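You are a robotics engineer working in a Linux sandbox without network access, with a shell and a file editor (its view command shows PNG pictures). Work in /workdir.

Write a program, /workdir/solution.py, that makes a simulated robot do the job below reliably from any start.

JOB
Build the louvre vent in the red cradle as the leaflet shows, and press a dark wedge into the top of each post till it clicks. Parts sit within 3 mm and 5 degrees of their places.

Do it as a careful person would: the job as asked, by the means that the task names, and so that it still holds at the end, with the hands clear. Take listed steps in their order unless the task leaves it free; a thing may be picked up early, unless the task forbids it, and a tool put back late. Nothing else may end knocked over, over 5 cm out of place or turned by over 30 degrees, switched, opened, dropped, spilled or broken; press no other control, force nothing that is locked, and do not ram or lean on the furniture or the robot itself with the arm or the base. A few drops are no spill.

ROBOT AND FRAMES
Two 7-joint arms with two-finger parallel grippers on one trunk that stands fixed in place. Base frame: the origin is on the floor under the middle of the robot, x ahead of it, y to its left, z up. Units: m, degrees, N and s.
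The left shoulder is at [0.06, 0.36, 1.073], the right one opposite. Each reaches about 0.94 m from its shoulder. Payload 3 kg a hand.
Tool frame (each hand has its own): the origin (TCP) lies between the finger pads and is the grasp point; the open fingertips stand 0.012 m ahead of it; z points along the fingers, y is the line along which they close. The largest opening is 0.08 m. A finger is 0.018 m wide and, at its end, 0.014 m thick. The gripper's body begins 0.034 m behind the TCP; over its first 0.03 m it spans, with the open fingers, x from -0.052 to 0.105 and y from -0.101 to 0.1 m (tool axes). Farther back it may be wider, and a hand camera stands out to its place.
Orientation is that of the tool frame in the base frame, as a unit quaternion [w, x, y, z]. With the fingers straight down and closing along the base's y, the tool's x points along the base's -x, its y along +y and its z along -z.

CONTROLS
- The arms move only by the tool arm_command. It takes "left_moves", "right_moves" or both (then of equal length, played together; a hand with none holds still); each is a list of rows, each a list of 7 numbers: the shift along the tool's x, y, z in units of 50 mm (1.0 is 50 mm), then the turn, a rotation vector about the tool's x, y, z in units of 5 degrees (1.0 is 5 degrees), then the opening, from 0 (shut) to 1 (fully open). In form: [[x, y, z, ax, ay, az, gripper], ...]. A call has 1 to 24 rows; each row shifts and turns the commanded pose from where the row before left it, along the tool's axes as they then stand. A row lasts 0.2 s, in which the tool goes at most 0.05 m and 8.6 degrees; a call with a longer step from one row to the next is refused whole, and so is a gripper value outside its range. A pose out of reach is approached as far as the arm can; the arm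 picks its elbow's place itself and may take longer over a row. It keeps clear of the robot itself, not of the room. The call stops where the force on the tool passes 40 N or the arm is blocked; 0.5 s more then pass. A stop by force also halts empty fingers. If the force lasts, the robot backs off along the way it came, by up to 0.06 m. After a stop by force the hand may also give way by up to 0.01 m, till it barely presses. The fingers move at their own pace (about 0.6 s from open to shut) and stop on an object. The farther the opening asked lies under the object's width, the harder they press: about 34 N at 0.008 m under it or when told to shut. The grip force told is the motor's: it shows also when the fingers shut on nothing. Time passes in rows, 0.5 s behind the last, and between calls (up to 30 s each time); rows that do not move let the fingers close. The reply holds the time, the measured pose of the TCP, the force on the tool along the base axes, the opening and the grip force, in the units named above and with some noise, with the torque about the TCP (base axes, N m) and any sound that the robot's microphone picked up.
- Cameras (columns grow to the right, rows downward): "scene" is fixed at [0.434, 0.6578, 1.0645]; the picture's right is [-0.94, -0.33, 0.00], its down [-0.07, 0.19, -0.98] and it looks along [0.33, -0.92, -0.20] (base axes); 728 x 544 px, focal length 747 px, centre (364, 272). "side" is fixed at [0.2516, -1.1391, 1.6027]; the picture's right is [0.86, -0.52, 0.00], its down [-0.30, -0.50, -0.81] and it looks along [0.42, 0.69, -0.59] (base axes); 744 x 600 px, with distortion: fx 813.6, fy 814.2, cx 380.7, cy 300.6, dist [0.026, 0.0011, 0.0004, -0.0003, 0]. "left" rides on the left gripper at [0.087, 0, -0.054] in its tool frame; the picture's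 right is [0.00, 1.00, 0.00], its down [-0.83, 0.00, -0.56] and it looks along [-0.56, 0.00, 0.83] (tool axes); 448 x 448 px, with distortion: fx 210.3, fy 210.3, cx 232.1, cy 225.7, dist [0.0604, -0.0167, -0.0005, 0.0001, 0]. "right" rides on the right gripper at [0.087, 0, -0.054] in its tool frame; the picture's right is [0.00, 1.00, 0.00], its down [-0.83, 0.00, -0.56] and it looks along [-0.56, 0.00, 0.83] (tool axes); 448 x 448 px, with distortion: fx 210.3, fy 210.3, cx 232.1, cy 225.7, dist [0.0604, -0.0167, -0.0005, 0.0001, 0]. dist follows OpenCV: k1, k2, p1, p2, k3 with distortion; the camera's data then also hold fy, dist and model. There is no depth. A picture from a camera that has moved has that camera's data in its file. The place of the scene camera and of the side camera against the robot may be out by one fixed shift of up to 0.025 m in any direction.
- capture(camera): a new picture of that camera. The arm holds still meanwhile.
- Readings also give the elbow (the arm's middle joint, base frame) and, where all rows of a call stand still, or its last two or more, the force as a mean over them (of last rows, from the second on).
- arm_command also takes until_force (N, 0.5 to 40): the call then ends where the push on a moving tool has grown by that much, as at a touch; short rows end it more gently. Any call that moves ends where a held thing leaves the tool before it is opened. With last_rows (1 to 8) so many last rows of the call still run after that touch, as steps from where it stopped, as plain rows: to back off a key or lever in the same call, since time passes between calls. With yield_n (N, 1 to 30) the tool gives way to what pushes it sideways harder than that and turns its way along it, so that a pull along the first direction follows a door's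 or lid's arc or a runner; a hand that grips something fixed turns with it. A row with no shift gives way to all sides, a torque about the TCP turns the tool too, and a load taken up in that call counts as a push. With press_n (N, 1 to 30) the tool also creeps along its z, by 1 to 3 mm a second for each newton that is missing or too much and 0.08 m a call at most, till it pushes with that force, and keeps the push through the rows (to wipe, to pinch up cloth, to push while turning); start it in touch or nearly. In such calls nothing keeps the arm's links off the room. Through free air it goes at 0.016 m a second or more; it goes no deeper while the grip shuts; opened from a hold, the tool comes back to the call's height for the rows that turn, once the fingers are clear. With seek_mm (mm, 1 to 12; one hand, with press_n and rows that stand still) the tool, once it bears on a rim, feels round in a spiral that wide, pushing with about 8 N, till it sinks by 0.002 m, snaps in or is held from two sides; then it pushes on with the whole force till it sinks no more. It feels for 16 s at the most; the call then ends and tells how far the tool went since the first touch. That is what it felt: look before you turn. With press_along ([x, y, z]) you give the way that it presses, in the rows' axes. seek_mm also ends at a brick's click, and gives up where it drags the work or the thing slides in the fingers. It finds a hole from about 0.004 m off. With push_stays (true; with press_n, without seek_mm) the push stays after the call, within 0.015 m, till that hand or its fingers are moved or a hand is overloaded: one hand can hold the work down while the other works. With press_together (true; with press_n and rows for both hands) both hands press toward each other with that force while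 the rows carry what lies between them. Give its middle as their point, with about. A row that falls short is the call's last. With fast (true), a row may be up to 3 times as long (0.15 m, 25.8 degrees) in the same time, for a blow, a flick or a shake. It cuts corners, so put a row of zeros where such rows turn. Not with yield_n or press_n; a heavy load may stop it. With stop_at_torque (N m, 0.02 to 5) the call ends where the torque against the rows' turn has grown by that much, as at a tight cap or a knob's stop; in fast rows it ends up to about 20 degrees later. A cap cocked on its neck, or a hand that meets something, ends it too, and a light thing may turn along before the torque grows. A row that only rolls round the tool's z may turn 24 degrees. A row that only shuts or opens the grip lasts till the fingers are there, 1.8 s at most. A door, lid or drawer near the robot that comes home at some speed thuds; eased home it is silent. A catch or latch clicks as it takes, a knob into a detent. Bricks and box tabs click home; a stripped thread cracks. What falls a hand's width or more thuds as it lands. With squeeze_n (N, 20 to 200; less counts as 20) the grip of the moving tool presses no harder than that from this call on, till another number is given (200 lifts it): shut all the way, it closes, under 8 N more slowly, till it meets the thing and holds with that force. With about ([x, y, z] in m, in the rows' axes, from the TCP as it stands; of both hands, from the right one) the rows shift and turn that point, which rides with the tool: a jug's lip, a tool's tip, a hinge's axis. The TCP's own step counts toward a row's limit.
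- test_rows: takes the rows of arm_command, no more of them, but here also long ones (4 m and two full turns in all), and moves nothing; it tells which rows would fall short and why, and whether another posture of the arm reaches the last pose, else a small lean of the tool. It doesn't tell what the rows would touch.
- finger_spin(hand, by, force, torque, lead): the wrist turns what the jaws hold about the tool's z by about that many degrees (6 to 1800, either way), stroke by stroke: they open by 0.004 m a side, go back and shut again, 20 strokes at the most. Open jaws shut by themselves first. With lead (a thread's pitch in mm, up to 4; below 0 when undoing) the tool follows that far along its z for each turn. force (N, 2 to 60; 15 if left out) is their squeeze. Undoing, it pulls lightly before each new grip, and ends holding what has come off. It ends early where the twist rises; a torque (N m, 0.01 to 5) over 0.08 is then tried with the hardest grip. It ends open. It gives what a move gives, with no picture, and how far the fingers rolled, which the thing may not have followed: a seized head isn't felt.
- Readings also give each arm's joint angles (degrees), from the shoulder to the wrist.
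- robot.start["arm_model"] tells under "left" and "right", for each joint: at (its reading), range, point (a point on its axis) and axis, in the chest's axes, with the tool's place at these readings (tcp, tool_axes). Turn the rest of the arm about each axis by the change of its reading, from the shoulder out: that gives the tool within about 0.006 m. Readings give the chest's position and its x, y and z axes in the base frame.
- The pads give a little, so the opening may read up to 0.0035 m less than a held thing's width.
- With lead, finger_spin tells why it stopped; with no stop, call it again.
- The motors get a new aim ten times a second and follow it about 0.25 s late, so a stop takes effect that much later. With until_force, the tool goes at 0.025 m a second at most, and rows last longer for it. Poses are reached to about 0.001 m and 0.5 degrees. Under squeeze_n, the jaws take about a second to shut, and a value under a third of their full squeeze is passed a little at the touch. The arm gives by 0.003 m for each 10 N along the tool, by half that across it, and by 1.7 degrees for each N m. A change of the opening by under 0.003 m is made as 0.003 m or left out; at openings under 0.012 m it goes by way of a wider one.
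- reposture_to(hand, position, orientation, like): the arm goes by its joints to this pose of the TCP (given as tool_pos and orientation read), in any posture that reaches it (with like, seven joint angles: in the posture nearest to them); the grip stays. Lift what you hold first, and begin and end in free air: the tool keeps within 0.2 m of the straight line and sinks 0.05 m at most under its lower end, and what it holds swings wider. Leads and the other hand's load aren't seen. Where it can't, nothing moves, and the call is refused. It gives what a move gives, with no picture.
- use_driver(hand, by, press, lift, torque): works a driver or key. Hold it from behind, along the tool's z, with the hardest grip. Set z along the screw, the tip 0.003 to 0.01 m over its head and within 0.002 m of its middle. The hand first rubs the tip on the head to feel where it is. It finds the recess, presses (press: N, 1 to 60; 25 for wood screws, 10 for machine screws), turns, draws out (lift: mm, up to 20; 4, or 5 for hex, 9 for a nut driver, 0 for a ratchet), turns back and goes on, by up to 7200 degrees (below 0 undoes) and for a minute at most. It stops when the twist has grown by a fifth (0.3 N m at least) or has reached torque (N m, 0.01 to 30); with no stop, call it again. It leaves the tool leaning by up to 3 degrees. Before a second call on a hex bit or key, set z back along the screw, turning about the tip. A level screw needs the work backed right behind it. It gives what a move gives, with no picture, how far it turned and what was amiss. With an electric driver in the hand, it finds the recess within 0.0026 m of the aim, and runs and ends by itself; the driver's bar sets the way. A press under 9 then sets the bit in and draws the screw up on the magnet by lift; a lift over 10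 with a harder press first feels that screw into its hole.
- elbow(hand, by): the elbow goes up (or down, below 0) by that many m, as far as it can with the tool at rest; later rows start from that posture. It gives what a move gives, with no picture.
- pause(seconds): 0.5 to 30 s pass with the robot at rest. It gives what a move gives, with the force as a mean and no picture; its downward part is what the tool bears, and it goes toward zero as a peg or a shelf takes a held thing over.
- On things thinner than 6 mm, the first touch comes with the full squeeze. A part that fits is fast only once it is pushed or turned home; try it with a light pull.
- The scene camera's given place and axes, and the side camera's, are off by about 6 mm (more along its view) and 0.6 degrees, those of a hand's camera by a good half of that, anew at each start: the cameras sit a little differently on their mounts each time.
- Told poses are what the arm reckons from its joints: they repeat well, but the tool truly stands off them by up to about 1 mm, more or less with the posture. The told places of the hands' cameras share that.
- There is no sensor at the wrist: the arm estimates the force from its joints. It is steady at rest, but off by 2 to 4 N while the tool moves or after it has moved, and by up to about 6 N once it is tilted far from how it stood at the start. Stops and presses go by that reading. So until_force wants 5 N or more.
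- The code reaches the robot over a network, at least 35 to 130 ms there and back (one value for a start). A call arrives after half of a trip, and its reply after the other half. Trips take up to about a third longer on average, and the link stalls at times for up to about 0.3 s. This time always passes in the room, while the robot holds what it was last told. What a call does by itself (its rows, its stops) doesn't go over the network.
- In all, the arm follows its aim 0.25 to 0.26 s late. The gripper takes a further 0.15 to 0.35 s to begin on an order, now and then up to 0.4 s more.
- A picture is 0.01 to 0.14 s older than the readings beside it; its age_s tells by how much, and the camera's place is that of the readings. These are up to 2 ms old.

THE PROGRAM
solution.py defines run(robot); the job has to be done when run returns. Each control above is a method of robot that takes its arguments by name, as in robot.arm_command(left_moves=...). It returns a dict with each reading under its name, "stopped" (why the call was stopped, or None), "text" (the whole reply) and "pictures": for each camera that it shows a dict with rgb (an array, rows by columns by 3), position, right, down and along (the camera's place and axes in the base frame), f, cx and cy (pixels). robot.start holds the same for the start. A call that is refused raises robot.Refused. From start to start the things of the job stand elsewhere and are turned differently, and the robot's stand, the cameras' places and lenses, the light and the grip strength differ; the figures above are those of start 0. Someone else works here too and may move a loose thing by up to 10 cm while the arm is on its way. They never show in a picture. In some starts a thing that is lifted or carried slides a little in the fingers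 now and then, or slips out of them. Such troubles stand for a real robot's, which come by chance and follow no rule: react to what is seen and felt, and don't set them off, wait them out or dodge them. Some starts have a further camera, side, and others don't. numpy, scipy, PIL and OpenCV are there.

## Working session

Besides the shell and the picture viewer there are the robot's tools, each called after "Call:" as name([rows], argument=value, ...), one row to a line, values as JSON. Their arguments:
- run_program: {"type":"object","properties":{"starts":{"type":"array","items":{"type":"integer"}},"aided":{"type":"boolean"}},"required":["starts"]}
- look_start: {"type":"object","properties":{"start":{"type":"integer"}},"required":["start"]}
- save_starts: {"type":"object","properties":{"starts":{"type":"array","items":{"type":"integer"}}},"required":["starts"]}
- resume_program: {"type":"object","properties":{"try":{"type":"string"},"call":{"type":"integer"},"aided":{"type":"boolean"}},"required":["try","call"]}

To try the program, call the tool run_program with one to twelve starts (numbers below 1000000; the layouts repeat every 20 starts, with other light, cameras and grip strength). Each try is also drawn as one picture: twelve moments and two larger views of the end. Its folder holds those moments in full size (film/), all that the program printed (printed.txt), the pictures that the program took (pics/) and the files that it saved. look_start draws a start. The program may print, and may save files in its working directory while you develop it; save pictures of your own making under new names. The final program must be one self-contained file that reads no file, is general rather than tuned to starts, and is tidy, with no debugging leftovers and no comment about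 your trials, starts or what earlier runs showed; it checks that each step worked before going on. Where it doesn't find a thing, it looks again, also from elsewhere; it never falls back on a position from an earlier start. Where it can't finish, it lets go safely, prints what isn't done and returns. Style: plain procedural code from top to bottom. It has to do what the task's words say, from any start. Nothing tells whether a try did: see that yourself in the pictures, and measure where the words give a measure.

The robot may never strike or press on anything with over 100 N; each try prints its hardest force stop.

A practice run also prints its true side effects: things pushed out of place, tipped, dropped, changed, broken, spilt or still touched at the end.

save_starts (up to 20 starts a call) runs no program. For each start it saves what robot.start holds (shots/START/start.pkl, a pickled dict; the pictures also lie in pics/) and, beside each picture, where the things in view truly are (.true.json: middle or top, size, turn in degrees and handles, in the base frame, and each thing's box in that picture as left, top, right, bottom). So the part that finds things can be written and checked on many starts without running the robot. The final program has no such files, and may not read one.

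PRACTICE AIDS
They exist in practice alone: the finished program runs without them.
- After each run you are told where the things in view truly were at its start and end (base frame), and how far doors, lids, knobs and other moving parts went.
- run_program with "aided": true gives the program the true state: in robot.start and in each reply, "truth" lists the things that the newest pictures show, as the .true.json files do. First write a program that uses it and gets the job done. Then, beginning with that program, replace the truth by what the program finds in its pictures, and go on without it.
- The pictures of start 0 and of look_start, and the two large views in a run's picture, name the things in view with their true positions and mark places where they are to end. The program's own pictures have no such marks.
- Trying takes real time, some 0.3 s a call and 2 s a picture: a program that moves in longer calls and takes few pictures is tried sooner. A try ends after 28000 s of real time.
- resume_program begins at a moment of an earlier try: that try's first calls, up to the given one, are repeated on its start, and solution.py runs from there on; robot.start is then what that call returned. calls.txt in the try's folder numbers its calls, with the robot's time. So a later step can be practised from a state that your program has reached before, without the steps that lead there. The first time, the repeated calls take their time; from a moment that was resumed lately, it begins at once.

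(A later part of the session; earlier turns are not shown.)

Call:
run_program(starts=[420,421,422,423,424,425,426,427,428,429])

```text
start 420: the program ran to its end; ended at 428 s after 209 calls; force stops 0; side effects: none; picture: runs/065_start420/film.png
truly, at the start (base frame, m): red vent cradle middle [0.732, -0.197, 0.755], turned -159.0 degrees; dark bottom rail middle [0.705, -0.459, 0.76], turned -13.0 degrees; light top rail middle [0.824, -0.595, 0.759], turned -178.0 degrees; pale slat middle [0.78, 0.154, 0.804], turned -41.0 degrees; pale slat middle [0.783, 0.111, 0.804], turned -41.0 degrees; pale slat middle [0.786, 0.067, 0.804], turned -41.0 degrees; pale slat middle [0.789, 0.023, 0.804], turned -41.0 degrees; pale slat middle [0.792, -0.021, 0.804], turned -41.0 degrees; tenoned post middle [0.7, 0.151, 0.812], turned -86.0 degrees; tenoned post middle [0.712, -0.028, 0.812], turned -86.0 degrees; dark wedge middle [0.705, 0.086, 0.773], turned -86.0 degrees; dark wedge middle [0.708, 0.037, 0.773], turned -86.0 degrees; slat rack middle [0.746, 0.064, 0.754], turned -86.0 degrees; orange work shirt middle [0.723, 0.43, 0.751], its own corners (two of the hem, then the upper outer ends) [[0.88, 0.475, 0.748], [0.881, 0.383, 0.75], [0.778, 0.33, 0.75], [0.778, 0.53, 0.75]], the middle of its top edge [0.906, 0.43, 0.742], 29% lying open; vent rail board middle [0.753, -0.554, 0.744], turned -94.0 degrees
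truly, at the end (base frame, m): red vent cradle middle [0.731, -0.198, 0.755], turned -159.0 degrees; dark bottom rail middle [0.731, -0.198, 0.773], turned 21.0 degrees; light top rail middle [0.731, -0.198, 0.876], turned -159.0 degrees; pale slat middle [0.794, -0.173, 0.825], turned -114.0 degrees; pale slat middle [0.699, -0.21, 0.825], turned 66.0 degrees; pale slat middle [0.731, -0.198, 0.825], turned -114.0 degrees; pale slat middle [0.762, -0.185, 0.825], turned -114.0 degrees; pale slat middle [0.667, -0.222, 0.825], turned 66.0 degrees; tenoned post middle [0.625, -0.238, 0.829], turned 21.0 degrees; tenoned post middle [0.836, -0.157, 0.829], turned -159.0 degrees; dark wedge middle [0.625, -0.238, 0.892], turned -159.0 degrees; dark wedge middle [0.836, -0.157, 0.892], turned -159.0 degrees; orange work shirt middle [0.723, 0.43, 0.751], its own corners (two of the hem, then the upper outer ends) [[0.88, 0.475, 0.748], [0.881, 0.383, 0.75], [0.778, 0.33, 0.75], [0.778, 0.53, 0.75]], the middle of its top edge [0.906, 0.43, 0.742], 29% lying open
The vent is built.

start 421: the program ran to its end; ended at 429 s after 197 calls; force stops 0; side effects: none; picture: runs/065_start421/film.png
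truly, at the start (base frame, m): red vent cradle middle [0.703, -0.249, 0.755], turned 134.0 degrees; dark bottom rail middle [0.741, -0.49, 0.762], turned -7.0 degrees; light top rail middle [0.769, -0.62, 0.759], turned 162.0 degrees; pale slat middle [0.765, 0.159, 0.804], turned -47.0 degrees; pale slat middle [0.763, 0.115, 0.804], turned -47.0 degrees; pale slat middle [0.762, 0.072, 0.804], turned -47.0 degrees; pale slat middle [0.76, 0.028, 0.804], turned -47.0 degrees; pale slat middle [0.758, -0.016, 0.804], turned -47.0 degrees; tenoned post middle [0.685, 0.164, 0.812], turned -92.0 degrees; tenoned post middle [0.678, -0.016, 0.812], turned -92.0 degrees; dark wedge middle [0.683, 0.099, 0.773], turned -92.0 degrees; dark wedge middle [0.681, 0.049, 0.773], turned -92.0 degrees; slat rack middle [0.722, 0.073, 0.754], turned -92.0 degrees; orange work shirt middle [0.723, 0.43, 0.751], its own corners (two of the hem, then the upper outer ends) [[0.88, 0.475, 0.748], [0.881, 0.383, 0.75], [0.778, 0.33, 0.75], [0.778, 0.53, 0.75]], the middle of its top edge [0.906, 0.43, 0.742], 29% lying open; vent rail board middle [0.735, -0.532, 0.744], turned -97.0 degrees
truly, at the end (base frame, m): red vent cradle middle [0.703, -0.249, 0.755], turned 134.0 degrees; dark bottom rail middle [0.703, -0.249, 0.773], turned -46.0 degrees; light top rail middle [0.703, -0.249, 0.876], turned 134.0 degrees; pale slat middle [0.656, -0.2, 0.825], turned -1.0 degrees; pale slat middle [0.679, -0.225, 0.825], turned -1.0 degrees; pale slat middle [0.726, -0.274, 0.825], turned 179.0 degrees; pale slat middle [0.703, -0.249, 0.825], turned 179.0 degrees; pale slat middle [0.75, -0.298, 0.825], turned -1.0 degrees; tenoned post middle [0.781, -0.331, 0.829], turned -46.0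 degrees; tenoned post middle [0.624, -0.168, 0.829], turned 134.0 degrees; dark wedge middle [0.624, -0.168, 0.892], turned -46.0 degrees; dark wedge middle [0.781, -0.331, 0.892], turned 134.0 degrees; orange work shirt middle [0.723, 0.43, 0.751], its own corners (two of the hem, then the upper outer ends) [[0.88, 0.475, 0.748], [0.881, 0.383, 0.75], [0.778, 0.33, 0.75], [0.778, 0.53, 0.75]], the middle of its top edge [0.906, 0.43, 0.742], 29% lying open; vent rail board middle [0.735, -0.532, 0.744], turned -97.0 degrees
The vent is built.

start 422: the program ran to its end; ended at 540 s after 254 calls; force stops 0; side effects: none; picture: runs/065_start422/film.png
truly, at the start (base frame, m): red vent cradle middle [0.708, -0.182, 0.755], turned 111.0 degrees; dark bottom rail middle [0.709, -0.426, 0.762], turned 179.0 degrees; light top rail middle [0.712, -0.539, 0.759], turned -164.0 degrees; pale slat middle [0.779, 0.253, 0.804], turned -49.0 degrees; pale slat middle [0.776, 0.209, 0.804], turned -49.0 degrees; pale slat middle [0.773, 0.165, 0.804], turned -49.0 degrees; pale slat middle [0.769, 0.122, 0.804], turned -49.0 degrees; pale slat middle [0.766, 0.078, 0.804], turned -49.0 degrees; tenoned post middle [0.699, 0.261, 0.812], turned -94.0 degrees; tenoned post middle [0.686, 0.081, 0.812], turned -94.0 degrees; dark wedge middle [0.695, 0.196, 0.773], turned -94.0 degrees; dark wedge middle [0.691, 0.146, 0.773], turned -94.0 degrees; vent rail board middle [0.736, -0.462, 0.744], turned -93.0 degrees; slat rack middle [0.733, 0.168, 0.754], turned -94.0 degrees
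truly, at the end (base frame, m): red vent cradle middle [0.708, -0.182, 0.755], turned 111.0 degrees; dark bottom rail middle [0.708, -0.182, 0.773], turned 111.0 degrees; light top rail middle [0.708, -0.183, 0.876], turned 111.0 degrees; pale slat middle [0.72, -0.214, 0.825], turned -24.0 degrees; pale slat middle [0.733, -0.246, 0.825], turned -24.0 degrees; pale slat middle [0.684, -0.119, 0.825], turned -24.0 degrees; pale slat middle [0.708, -0.183, 0.825], turned 156.0 degrees; pale slat middle [0.696, -0.151, 0.825], turned -24.0 degrees; tenoned post middle [0.667, -0.077, 0.829], turned -69.0 degrees; tenoned post middle [0.749, -0.288, 0.829], turned -69.0 degrees; dark wedge middle [0.667, -0.077, 0.892], turned -69.0 degrees; dark wedge middle [0.749, -0.288, 0.892], turned 111.0 degrees; orange work shirt middle [0.723, 0.53, 0.751], its own corners (two of the hem, then the upper outer ends) [[0.881, 0.575, 0.748], [0.881, 0.483, 0.75], [0.778, 0.43, 0.75], [0.778, 0.63, 0.75]], the middle of its top edge [0.906, 0.53, 0.742], 29% lying open; vent rail board middle [0.736, -0.462, 0.744], turned -93.0 degrees
the post has slipped out of the fingers
The vent is built.

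start 423: the program ran to its end; ended at 683 s after 307 calls; force stops 0; side effects: none; picture: runs/065_start423/film.png
truly, at the start (base frame, m): red vent cradle middle [0.789, -0.163, 0.755], turned -28.0 degrees; dark bottom rail middle [0.814, -0.498, 0.762], turned -8.0 degrees; light top rail middle [0.802, -0.581, 0.759], turned -8.0 degrees; pale slat middle [0.81, 0.213, 0.804], turned -45.0 degrees; pale slat middle [0.81, 0.169, 0.804], turned -45.0 degrees; pale slat middle [0.81, 0.125, 0.804], turned -45.0 degrees; pale slat middle [0.81, 0.081, 0.804], turned -45.0 degrees; pale slat middle [0.81, 0.037, 0.804], turned -45.0 degrees; tenoned post middle [0.826, 0.33, 0.762], turned -92.0 degrees; tenoned post middle [0.73, 0.035, 0.812], turned -90.0 degrees; dark wedge middle [0.73, 0.15, 0.773], turned -90.0 degrees; dark wedge middle [0.73, 0.1, 0.773], turned -90.0 degrees; slat rack middle [0.77, 0.125, 0.754], turned -90.0 degrees; orange work shirt middle [0.773, 0.481, 0.75], its own corners (two of the hem, then the upper outer ends) [[0.93, 0.526, 0.749], [0.931, 0.436, 0.749], [0.828, 0.383, 0.749], [0.828, 0.581, 0.75]], the middle of its top edge [0.956, 0.481, 0.742], 29% lying open
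truly, at the end (base frame, m): red vent cradle middle [0.789, -0.163, 0.755], turned -28.0 degrees; dark bottom rail middle [0.789, -0.163, 0.773], turned -28.0 degrees; light top rail middle [0.789, -0.163, 0.876], turned -28.0 degrees; pale slat middle [0.789, -0.163, 0.825], turned 17.0 degrees; pale slat middle [0.849, -0.195, 0.825], turned -163.0 degrees; pale slat middle [0.759, -0.147, 0.825], turned 17.0 degrees; pale slat middle [0.729, -0.131, 0.825], turned -163.0 degrees; pale slat middle [0.819, -0.179, 0.825], turned -163.0 degrees; tenoned post middle [0.889, -0.216, 0.829], turned -28.0 degrees; tenoned post middle [0.689, -0.11, 0.829], turned -28.0 degrees; dark wedge middle [0.689, -0.11, 0.892], turned -28.0 degrees; dark wedge middle [0.889, -0.216, 0.892], turned -28.0 degrees
The vent is built.

start 424: the program ran to its end; ended at 433 s after 196 calls; force stops 0; side effects: none; picture: runs/065_start424/film.png
truly, at the start (base frame, m): red vent cradle middle [0.714, -0.189, 0.755], turned 179.0 degrees; dark bottom rail middle [0.778, -0.429, 0.762], turned -2.0 degrees; light top rail middle [0.719, -0.537, 0.759], turned -175.0 degrees; pale slat middle [0.756, 0.265, 0.804], turned -46.0 degrees; pale slat middle [0.756, 0.221, 0.804], turned -46.0 degrees; pale slat middle [0.755, 0.177, 0.804], turned -46.0 degrees; pale slat middle [0.754, 0.133, 0.804], turned -46.0 degrees; pale slat middle [0.754, 0.089, 0.804], turned -46.0 degrees; tenoned post middle [0.676, 0.268, 0.812], turned -91.0 degrees; tenoned post middle [0.674, 0.088, 0.812], turned -91.0 degrees; dark wedge middle [0.675, 0.203, 0.773], turned -91.0 degrees; dark wedge middle [0.675, 0.153, 0.773], turned -91.0 degrees; slat rack middle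 [0.715, 0.177, 0.754], turned -91.0 degrees; orange work shirt middle [0.723, 0.53, 0.751], its own corners (two of the hem, then the upper outer ends) [[0.881, 0.575, 0.748], [0.881, 0.483, 0.75], [0.778, 0.43, 0.75], [0.778, 0.63, 0.75]], the middle of its top edge [0.906, 0.53, 0.742], 29% lying open
truly, at the end (base frame, m): red vent cradle middle [0.714, -0.189, 0.755], turned 179.0 degrees; dark bottom rail middle [0.714, -0.189, 0.773], turned -1.0 degrees; light top rail middle [0.714, -0.189, 0.876], turned 179.0 degrees; pale slat middle [0.748, -0.19, 0.825], turned 44.0 degrees; pale slat middle [0.68, -0.188, 0.825], turned 44.0 degrees; pale slat middle [0.646, -0.188, 0.825], turned 44.0 degrees; pale slat middle [0.782, -0.19, 0.825], turned -136.0 degrees; pale slat middle [0.714, -0.189, 0.825], turned -136.0 degrees; tenoned post middle [0.601, -0.187, 0.829], turned -1.0 degrees; tenoned post middle [0.827, -0.191, 0.829], turned 179.0 degrees; dark wedge middle [0.601, -0.187, 0.892], turned -1.0 degrees; dark wedge middle [0.827, -0.191, 0.892], turned 179.0 degrees; orange work shirt middle [0.723, 0.53, 0.751], its own corners (two of the hem, then the upper outer ends) [[0.881, 0.575, 0.748], [0.881, 0.483, 0.75], [0.778, 0.43, 0.75], [0.778, 0.63, 0.75]], the middle of its top edge [0.906, 0.53, 0.742], 29% lying open
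The vent is built.

start 425: the program ran to its end; ended at 727 s after 336 calls; force stops 0; side effects: none; picture: runs/065_start425/film.png
truly, at the start (base frame, m): red vent cradle middle [0.808, -0.195, 0.755], turned -157.0 degrees; dark bottom rail middle [0.825, -0.395, 0.762], turned 7.0 degrees; light top rail middle [0.782, -0.486, 0.759], turned 7.0 degrees; pale slat middle [0.845, 0.256, 0.804], turned -54.0 degrees; pale slat middle [0.838, 0.213, 0.804], turned -54.0 degrees; pale slat middle [0.83, 0.169, 0.804], turned -54.0 degrees; pale slat middle [0.823, 0.126, 0.804], turned -54.0 degrees; pale slat middle [0.816, 0.082, 0.804], turned -54.0 degrees; tenoned post middle [0.766, 0.271, 0.812], turned -99.0 degrees; tenoned post middle [0.699, -0.009, 0.753], turned 132.0 degrees; dark wedge middle [0.756, 0.207, 0.773], turned -99.0 degrees; dark wedge middle [0.747, 0.158, 0.773], turned -99.0 degrees; slat rack middle [0.791, 0.176, 0.754], turned -99.0 degrees; vent rail board middle [0.777, -0.444, 0.744], turned -83.0 degrees
truly, at the end (base frame, m): red vent cradle middle [0.808, -0.195, 0.755], turned -157.0 degrees; dark bottom rail middle [0.808, -0.196, 0.773], turned 24.0 degrees; light top rail middle [0.808, -0.196, 0.876], turned 24.0 degrees; pale slat middle [0.839, -0.182, 0.825], turned -112.0 degrees; pale slat middle [0.87, -0.168, 0.825], turned -112.0 degrees; pale slat middle [0.776, -0.209, 0.825], turned -112.0 degrees; pale slat middle [0.808, -0.196, 0.825], turned -112.0 degrees; pale slat middle [0.745, -0.223, 0.825], turned -112.0 degrees; tenoned post middle [0.704, -0.241, 0.829], turned 24.0 degrees; tenoned post middle [0.911, -0.151, 0.829], turned 24.0 degrees; dark wedge middle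 [0.704, -0.241, 0.892], turned -156.0 degrees; dark wedge middle [0.911, -0.151, 0.892], turned 23.0 degrees
The vent is built.

start 426: the program ran to its end; ended at 444 s after 200 calls; force stops 0; side effects: none; picture: runs/065_start426/film.png
truly, at the start (base frame, m): red vent cradle middle [0.75, -0.058, 0.755], turned -173.0 degrees; dark bottom rail middle [0.721, -0.321, 0.762], turned 13.0 degrees; light top rail middle [0.769, -0.448, 0.759], turned -8.0 degrees; pale slat middle [0.781, 0.302, 0.804], turned -46.0 degrees; pale slat middle [0.78, 0.258, 0.804], turned -46.0 degrees; pale slat middle [0.78, 0.214, 0.804], turned -46.0 degrees; pale slat middle [0.779, 0.17, 0.804], turned -46.0 degrees; pale slat middle [0.778, 0.126, 0.804], turned -46.0 degrees; tenoned post middle [0.701, 0.306, 0.812], turned -91.0 degrees; tenoned post middle [0.698, 0.126, 0.812], turned -91.0 degrees; dark wedge middle [0.7, 0.241, 0.773], turned -91.0 degrees; dark wedge middle [0.699, 0.191, 0.773], turned -91.0 degrees; slat rack middle [0.74, 0.215, 0.754], turned -91.0 degrees; vent rail board middle [0.775, -0.407, 0.744], turned -98.0 degrees
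truly, at the end (base frame, m): red vent cradle middle [0.75, -0.058, 0.755], turned -173.0 degrees; dark bottom rail middle [0.75, -0.058, 0.773], turned 7.0 degrees; light top rail middle [0.75, -0.058, 0.876], turned 7.0 degrees; pale slat middle [0.75, -0.058, 0.825], turned 52.0 degrees; pale slat middle [0.784, -0.054, 0.825], turned 52.0 degrees; pale slat middle [0.683, -0.067, 0.825], turned -128.0 degrees; pale slat middle [0.717, -0.062, 0.825], turned 52.0 degrees; pale slat middle [0.818, -0.049, 0.825], turned -128.0 degrees; tenoned post middle [0.638, -0.073, 0.829], turned 8.0 degrees; tenoned post middle [0.862, -0.044, 0.829], turned -173.0 degrees; dark wedge middle [0.638, -0.073, 0.892], turned 8.0 degrees; dark wedge middle [0.862, -0.044, 0.892], turned -173.0 degrees; orange work shirt middle [0.723, 0.58, 0.751], its own corners (two of the hem, then the upper outer ends) [[0.881, 0.625, 0.748], [0.881, 0.533, 0.75], [0.778, 0.48, 0.75], [0.778, 0.68, 0.75]], the middle of its top edge [0.906, 0.58, 0.742], 29% lying open
The vent is built.

start 427: the program ran to its end; ended at 458 s after 202 calls; force stops 0; side effects: none; picture: runs/065_start427/film.png
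truly, at the start (base frame, m): red vent cradle middle [0.744, -0.164, 0.755], turned -166.0 degrees; dark bottom rail middle [0.811, -0.448, 0.762], turned 11.0 degrees; light top rail middle [0.827, -0.531, 0.759], turned 11.0 degrees; pale slat middle [0.75, 0.245, 0.804], turned -43.0 degrees; pale slat middle [0.752, 0.201, 0.804], turned -43.0 degrees; pale slat middle [0.753, 0.157, 0.804], turned -43.0 degrees; pale slat middle [0.755, 0.113, 0.804], turned -43.0 degrees; pale slat middle [0.757, 0.069, 0.804], turned -43.0 degrees; tenoned post middle [0.67, 0.244, 0.812], turned -88.0 degrees; tenoned post middle [0.677, 0.064, 0.812], turned -88.0 degrees; dark wedge middle [0.673, 0.179, 0.773], turned -88.0 degrees; dark wedge middle [0.674, 0.129, 0.773], turned -88.0 degrees; slat rack middle [0.714, 0.156, 0.754], turned -88.0 degrees; orange work shirt middle [0.723, 0.53, 0.751], its own corners (two of the hem, then the upper outer ends) [[0.881, 0.575, 0.748], [0.881, 0.483, 0.75], [0.778, 0.43, 0.75], [0.778, 0.63, 0.75]], the middle of its top edge [0.906, 0.53, 0.742], 29% lying open
truly, at the end (base frame, m): red vent cradle middle [0.744, -0.164, 0.755], turned -166.0 degrees; dark bottom rail middle [0.744, -0.164, 0.773], turned 14.0 degrees; light top rail middle [0.744, -0.164, 0.876], turned 14.0 degrees; pale slat middle [0.744, -0.164, 0.825], turned 59.0 degrees; pale slat middle [0.678, -0.181, 0.825], turned 59.0 degrees; pale slat middle [0.81, -0.148, 0.825], turned -121.0 degrees; pale slat middle [0.777, -0.156, 0.825], turned -121.0 degrees; pale slat middle [0.711, -0.172, 0.825], turned -121.0 degrees; tenoned post middle [0.634, -0.192, 0.829], turned 14.0 degrees; tenoned post middle [0.853, -0.136, 0.829], turned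 14.0 degrees; dark wedge middle [0.634, -0.192, 0.892], turned 15.0 degrees; dark wedge middle [0.853, -0.136, 0.892], turned -166.0 degrees; orange work shirt middle [0.723, 0.53, 0.751], its own corners (two of the hem, then the upper outer ends) [[0.881, 0.575, 0.748], [0.881, 0.483, 0.75], [0.778, 0.43, 0.75], [0.778, 0.63, 0.75]], the middle of its top edge [0.906, 0.53, 0.742], 29% lying open
The vent is built.

start 428: the program ran to its end; ended at 540 s after 260 calls; force stops 0; side effects: none; picture: runs/065_start428/film.png
truly, at the start (base frame, m): red vent cradle middle [0.758, -0.16, 0.755], turned 71.0 degrees; dark bottom rail middle [0.837, -0.405, 0.762], turned 173.0 degrees; light top rail middle [0.882, -0.54, 0.758], turned -2.0 degrees; pale slat middle [0.814, 0.257, 0.804], turned -45.0 degrees; pale slat middle [0.813, 0.213, 0.804], turned -45.0 degrees; pale slat middle [0.813, 0.169, 0.804], turned -45.0 degrees; pale slat middle [0.813, 0.125, 0.804], turned -45.0 degrees; pale slat middle [0.813, 0.081, 0.804], turned -45.0 degrees; tenoned post middle [0.631, 0.137, 0.753], turned -179.0 degrees; tenoned post middle [0.733, 0.079, 0.812], turned -90.0 degrees; dark wedge middle [0.733, 0.194, 0.773], turned -90.0 degrees; dark wedge middle [0.733, 0.144, 0.773], turned -90.0 degrees; vent rail board middle [0.808, -0.457, 0.744], turned -87.0 degrees
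truly, at the end (base frame, m): red vent cradle middle [0.758, -0.16, 0.755], turned 71.0 degrees; dark bottom rail middle [0.758, -0.16, 0.773], turned -109.0 degrees; light top rail middle [0.758, -0.16, 0.876], turned 71.0 degrees; pale slat middle [0.735, -0.224, 0.825], turned -64.0 degrees; pale slat middle [0.747, -0.192, 0.825], turned -64.0 degrees; pale slat middle [0.758, -0.16, 0.825], turned -64.0 degrees; pale slat middle [0.78, -0.096, 0.825], turned -64.0 degrees; pale slat middle [0.769, -0.128, 0.825], turned -64.0 degrees; tenoned post middle [0.795, -0.053, 0.829], turned 71.0 degrees; tenoned post middle [0.721, -0.267, 0.829], turned -109.0 degrees; dark wedge middle [0.721, -0.267, 0.892], turned -109.0 degrees; dark wedge middle [0.795, -0.053, 0.892], turned -109.0 degrees
truly, parts that move: brown spares carton right bottom flap turns from 90 (shut) to 0 (open) degrees: -0 at the start, -0 to -0 on the way, -0 at the end
The vent is built.

start 429: the program ran to its end; ended at 470 s after 222 calls; force stops 0; side effects: none; picture: runs/065_start429/film.png
truly, at the start (base frame, m): red vent cradle middle [0.717, -0.081, 0.755], turned -85.0 degrees; dark bottom rail middle [0.76, -0.319, 0.76], turned 16.0 degrees; light top rail middle [0.726, -0.465, 0.759], turned -20.0 degrees; pale slat middle [0.774, 0.31, 0.804], turned -47.0 degrees; pale slat middle [0.773, 0.266, 0.804], turned -47.0 degrees; pale slat middle [0.771, 0.222, 0.804], turned -47.0 degrees; pale slat middle [0.769, 0.178, 0.804], turned -47.0 degrees; pale slat middle [0.767, 0.134, 0.804], turned -47.0 degrees; tenoned post middle [0.695, 0.316, 0.812], turned -92.0 degrees; tenoned post middle [0.687, 0.136, 0.812], turned -92.0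 degrees; dark wedge middle [0.692, 0.251, 0.773], turned -92.0 degrees; dark wedge middle [0.69, 0.201, 0.773], turned -92.0 degrees; slat rack middle [0.731, 0.224, 0.754], turned -92.0 degrees; vent rail board middle [0.724, -0.413, 0.744], turned -87.0 degrees; orange work shirt middle [0.723, 0.58, 0.751], its own corners (two of the hem, then the upper outer ends) [[0.881, 0.625, 0.748], [0.881, 0.533, 0.75], [0.778, 0.48, 0.75], [0.778, 0.68, 0.75]], the middle of its top edge [0.906, 0.58, 0.742], 29% lying open
truly, at the end (base frame, m): red vent cradle middle [0.717, -0.081, 0.755], turned -85.0 degrees; dark bottom rail middle [0.717, -0.081, 0.773], turned 95.0 degrees; light top rail middle [0.717, -0.081, 0.876], turned 95.0 degrees; pale slat middle [0.724, -0.149, 0.825], turned -40.0 degrees; pale slat middle [0.717, -0.081, 0.825], turned 140.0 degrees; pale slat middle [0.711, -0.013, 0.825], turned -40.0 degrees; pale slat middle [0.714, -0.047, 0.825], turned -40.0 degrees; pale slat middle [0.72, -0.115, 0.825], turned -40.0 degrees; tenoned post middle [0.707, 0.031, 0.829], turned -85.0 degrees; tenoned post middle [0.728, -0.194, 0.829], turned -85.0 degrees; dark wedge middle [0.728, -0.194, 0.892], turned -85.0 degrees; dark wedge middle [0.707, 0.031, 0.892], turned -84.0 degrees; vent rail board middle [0.724, -0.413, 0.744], turned -87.0 degrees; orange work shirt middle [0.723, 0.58, 0.751], its own corners (two of the hem, then the upper outer ends) [[0.881, 0.625, 0.748], [0.881, 0.533, 0.75], [0.778, 0.48, 0.75], [0.778, 0.68, 0.75]], the middle of its top edge [0.906, 0.58, 0.742], 29% lying open
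The vent is built.
```

View /workdir/runs/065_start422/film.png

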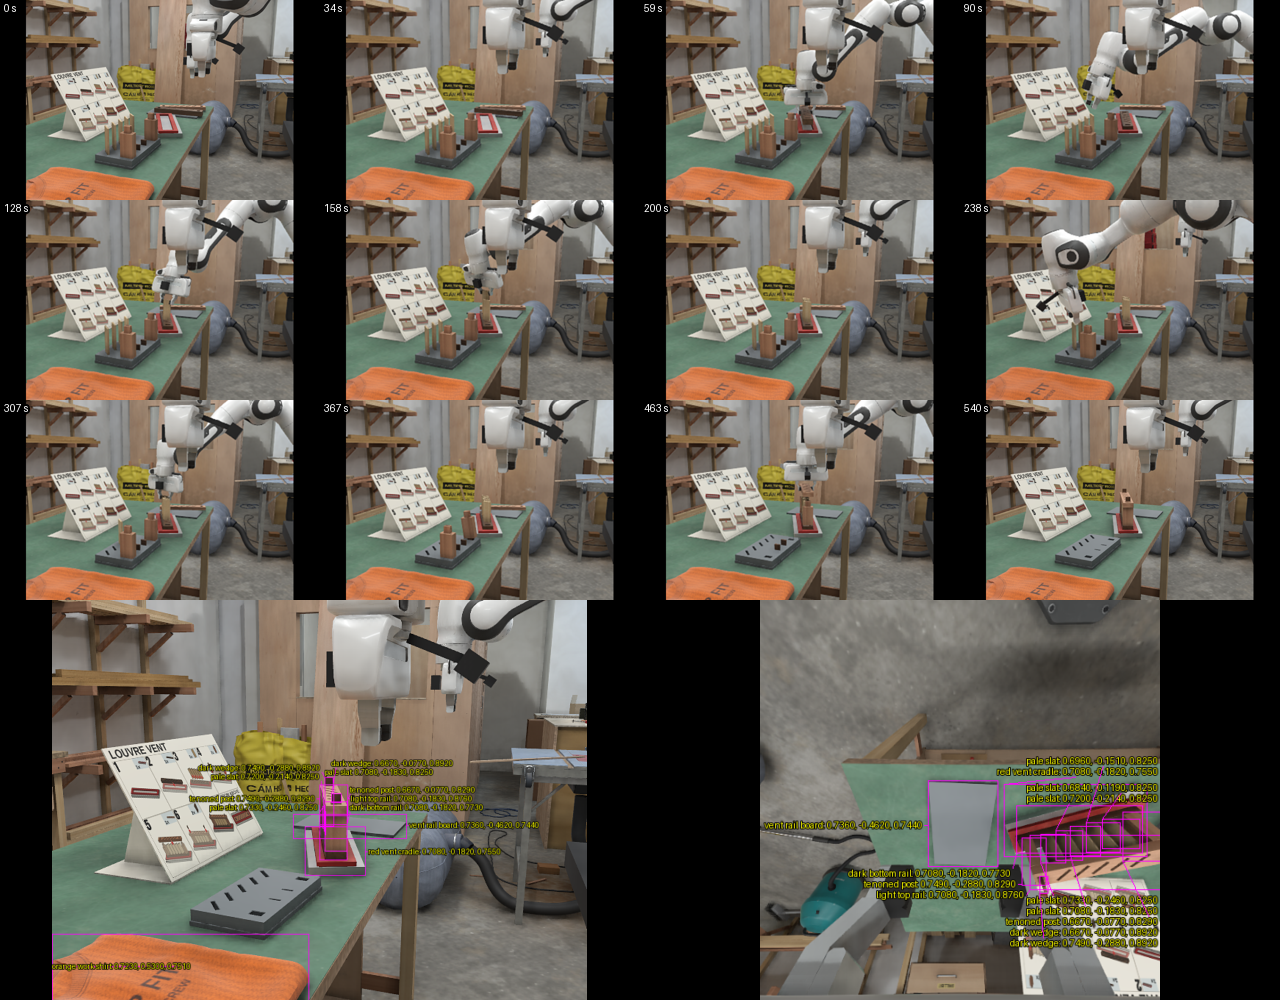

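```bash
cd /workdir; cp solution.py bak/solution_065.py; sed -n 1,104p src/5_track.py
```

```text
# ---------------------------------------------------------------- keeping track of things

PLAIN, SURE, DOUBTFUL, ABSENT = 0.75, 0.62, 0.45, 0.3  # merits of a fit
SEAT_BONUS = {'slat': 0.15, 'post': 0.15, 'wedge': 0.28}  # a fit in a seat is less likely to be chance
LOOKOUTS = [('right', at(0.66, -0.30, 1.12)), ('left', at(0.66, 0.20, 1.12)), ('right', at(0.70, -0.05, 1.06)),
            ('left', at(0.68, 0.42, 1.06)), ('right', at(0.70, -0.50, 1.06)), ('left', at(0.66, 0.05, 1.06, -70)),
            ('right', at(0.66, -0.15, 1.06, 70)), ('left', at(0.56, 0.15, 1.04)), ('right', at(0.56, -0.25, 1.04))]


def track(view, name, anywhere=False):
    """Update a thing that rests on the bench, with all it holds; it may have been shifted. Tell the merit."""
    start = where[name]
    if name in FIXTURES:
        where[name] = None, at(*start[1][:2, 3], bench['top'], turn_of(start[1])[2])
        worth = best_fit(view, name, middle_of(name), [(0.003, 0.003, 0.001, 0.3, 0.3, 1),
                                                       (0.012, 0.012, 0.001, 0.3, 0.3, 5)])
    elif kind(name) in RESTS:
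        worth = fit_loose(view, name, view)
    else:
        worth = best_fit(view, name, middle_of(name), [(0.003, 0.003, 0.003, 2, 2, 2), (0.01, 0.01, 0.008, 6, 6, 6)])
    if worth < SURE or anywhere:
        found, pose = discover(view, name, (start[1], 0.16, 60))
        if found > worth + 0.05:
            worth, where[name] = found, (None, pose)
    if worth < DOUBTFUL:
        where[name] = start
    elif name in FIXTURES:
        bench['top'] += 0.3 * (pose_of(name)[2, 3] - bench['top'])
    return worth


def track_seated(view, name):
    """Update a part that sits in a holder, where it has a little play and may lean."""
    holder, pose = where[name]
    poses = [seat @ twin for seat in SEATS[kind(holder), kind(name)][0] for twin in SYMMETRY]
    seat = min(poses, key=lambda seat: norm(seat - pose))
    where[name] = holder, seat if pose[2, 2] > 0.98 else pose
    if 'rail' not in name:
        spreads = [(0.0003, 0.0003, 0.001, 0.7, 0.7, 0.7), (0.001, 0.001, 0.005, 3, 3, 2)]
    elif len(family(name)) > 1:
        spreads = [(0.0006, 0.0005, 0.0005, 0.3, 0.2, 0.2)]
    else:
        spreads = [(0.0006, 0.0005, 0.0005, 0.3, 0.2, 0.2), (0.002, 0.002, 0.004, 3, 2, 1)]
    options = [(best_fit(view, name, pose_of(name), spreads), where[name])]
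    if (holder, kind(name)) == ('rack', 'wedge') and options[0][0] < DOUBTFUL:  # it can stand aslant on one corner
        for lean in (-60, -25, 0, 25, 60):
            where[name] = holder, seat @ at(z=0.02) @ frame(turn=(lean, 0, 0)) @ at(z=-0.016)
            options.append((settle(view, name, middle_of(name), (0.0005, 0.003, 0.003, 15, 3, 2)) - 0.1, where[name]))
    worth, where[name] = max(options, key=itemgetter(0))
    return worth


def track_held(view, name):
    """Update a part in the fingers, where it can slide along the pads, mostly downward, and turn on them."""
    pivot, aside = pose_of(where[name][0]), 0.0012 if kind(name) == 'wedge' else 0.005
    twist = 6 if kind(name) == 'slat' else 0.5
    upward = pose_of(name)[:3, 2] @ pivot[:3, :3]
    pivot = pivot @ frame(turn=(0, np.degrees(np.arctan2(upward[0], upward[2])), 0))
    return best_fit(view, name, pivot, [(0.0004, 0.0004, 0.0004, 0.3, 0.6, 0.5), (0.0006, 0.0004, 0.006, 0.3, 0.6, 0.5),
                                        (0.0006, 0.0004, 0.002, 0.3, 3, twist), (aside, 0.0006, 0.006, 0.5, 8, 1)])


def which_end_up(view, name):
    """Weigh up where a stray part's top is: by a post's split tenon, a wedge's thick end or a rail's slots."""
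    holder, pose = where[name]
    if holder not in (None, *hands) or end_for_end.get(name, 1) > 0.4:
        end_for_end.pop(name, None)
        return
    marks, middle, shares = SHAPES[kind(name)]['marks'], END_OVER_END[kind(name)][2, 3] / 2, []
    telling = abs(marks[:, 2] - middle) > middle * (0.85 if kind(name) == 'post' else 0.99)
    if 'rail' in name:
        face_on = abs(line_of_sight(view, name)[:3, 2] @ pose_of(name)[:3, 2]) > 0.5
        telling = (abs(marks[:, :2]) < (0.13, 0.02)).all(1) & face_on
    for turn in (np.eye(4), END_OVER_END[kind(name)]):
        where[name] = holder, pose @ turn
        settle(view, name, middle_of(name), (0.002, 0.002, 0.002, 1, 6 if kind(name) == 'wedge' else 2, 1))
        model = model_of([name])
        model.update(marks=model['marks'][telling], runs=model['runs'][telling])
        share, length, _ = edge_support(view, model, np.eye(4))
        shares.append(share + 4 / (length + 10))  # edges out of sight speak neither for nor against
    evidence = end_for_end[name] + shares[0] - shares[1]
    end_for_end[name] = abs(evidence)
    if evidence >= 0:
        where[name] = holder, pose


def observe(robot, hand, name=None, anywhere=False):
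    """Look from where the hand is; update the hand's load, and the named thing with its holders."""
    view = look(robot, hand)
    for part in load_of(hand):
        if track_held(view, part) < ABSENT:
            follow(robot, hand, [pose_of(hand)])
    chain = [name] if name in where else []
    while chain and where[chain[0]][0] not in (None, *hands):
        chain.insert(0, where[chain[0]][0])
    for thing in chain:
        if where[thing][0] in hands:
            best_fit(view, thing, middle_of(thing), [(0.003, 0.003, 0.003, 1, 1, 1), (0.008, 0.008, 0.008, 5, 5, 5)])
            continue
        if where[thing][0] is None:
            gone = sight(view, thing) > 0.1 and track(view, thing, anywhere) < DOUBTFUL
        else:
```

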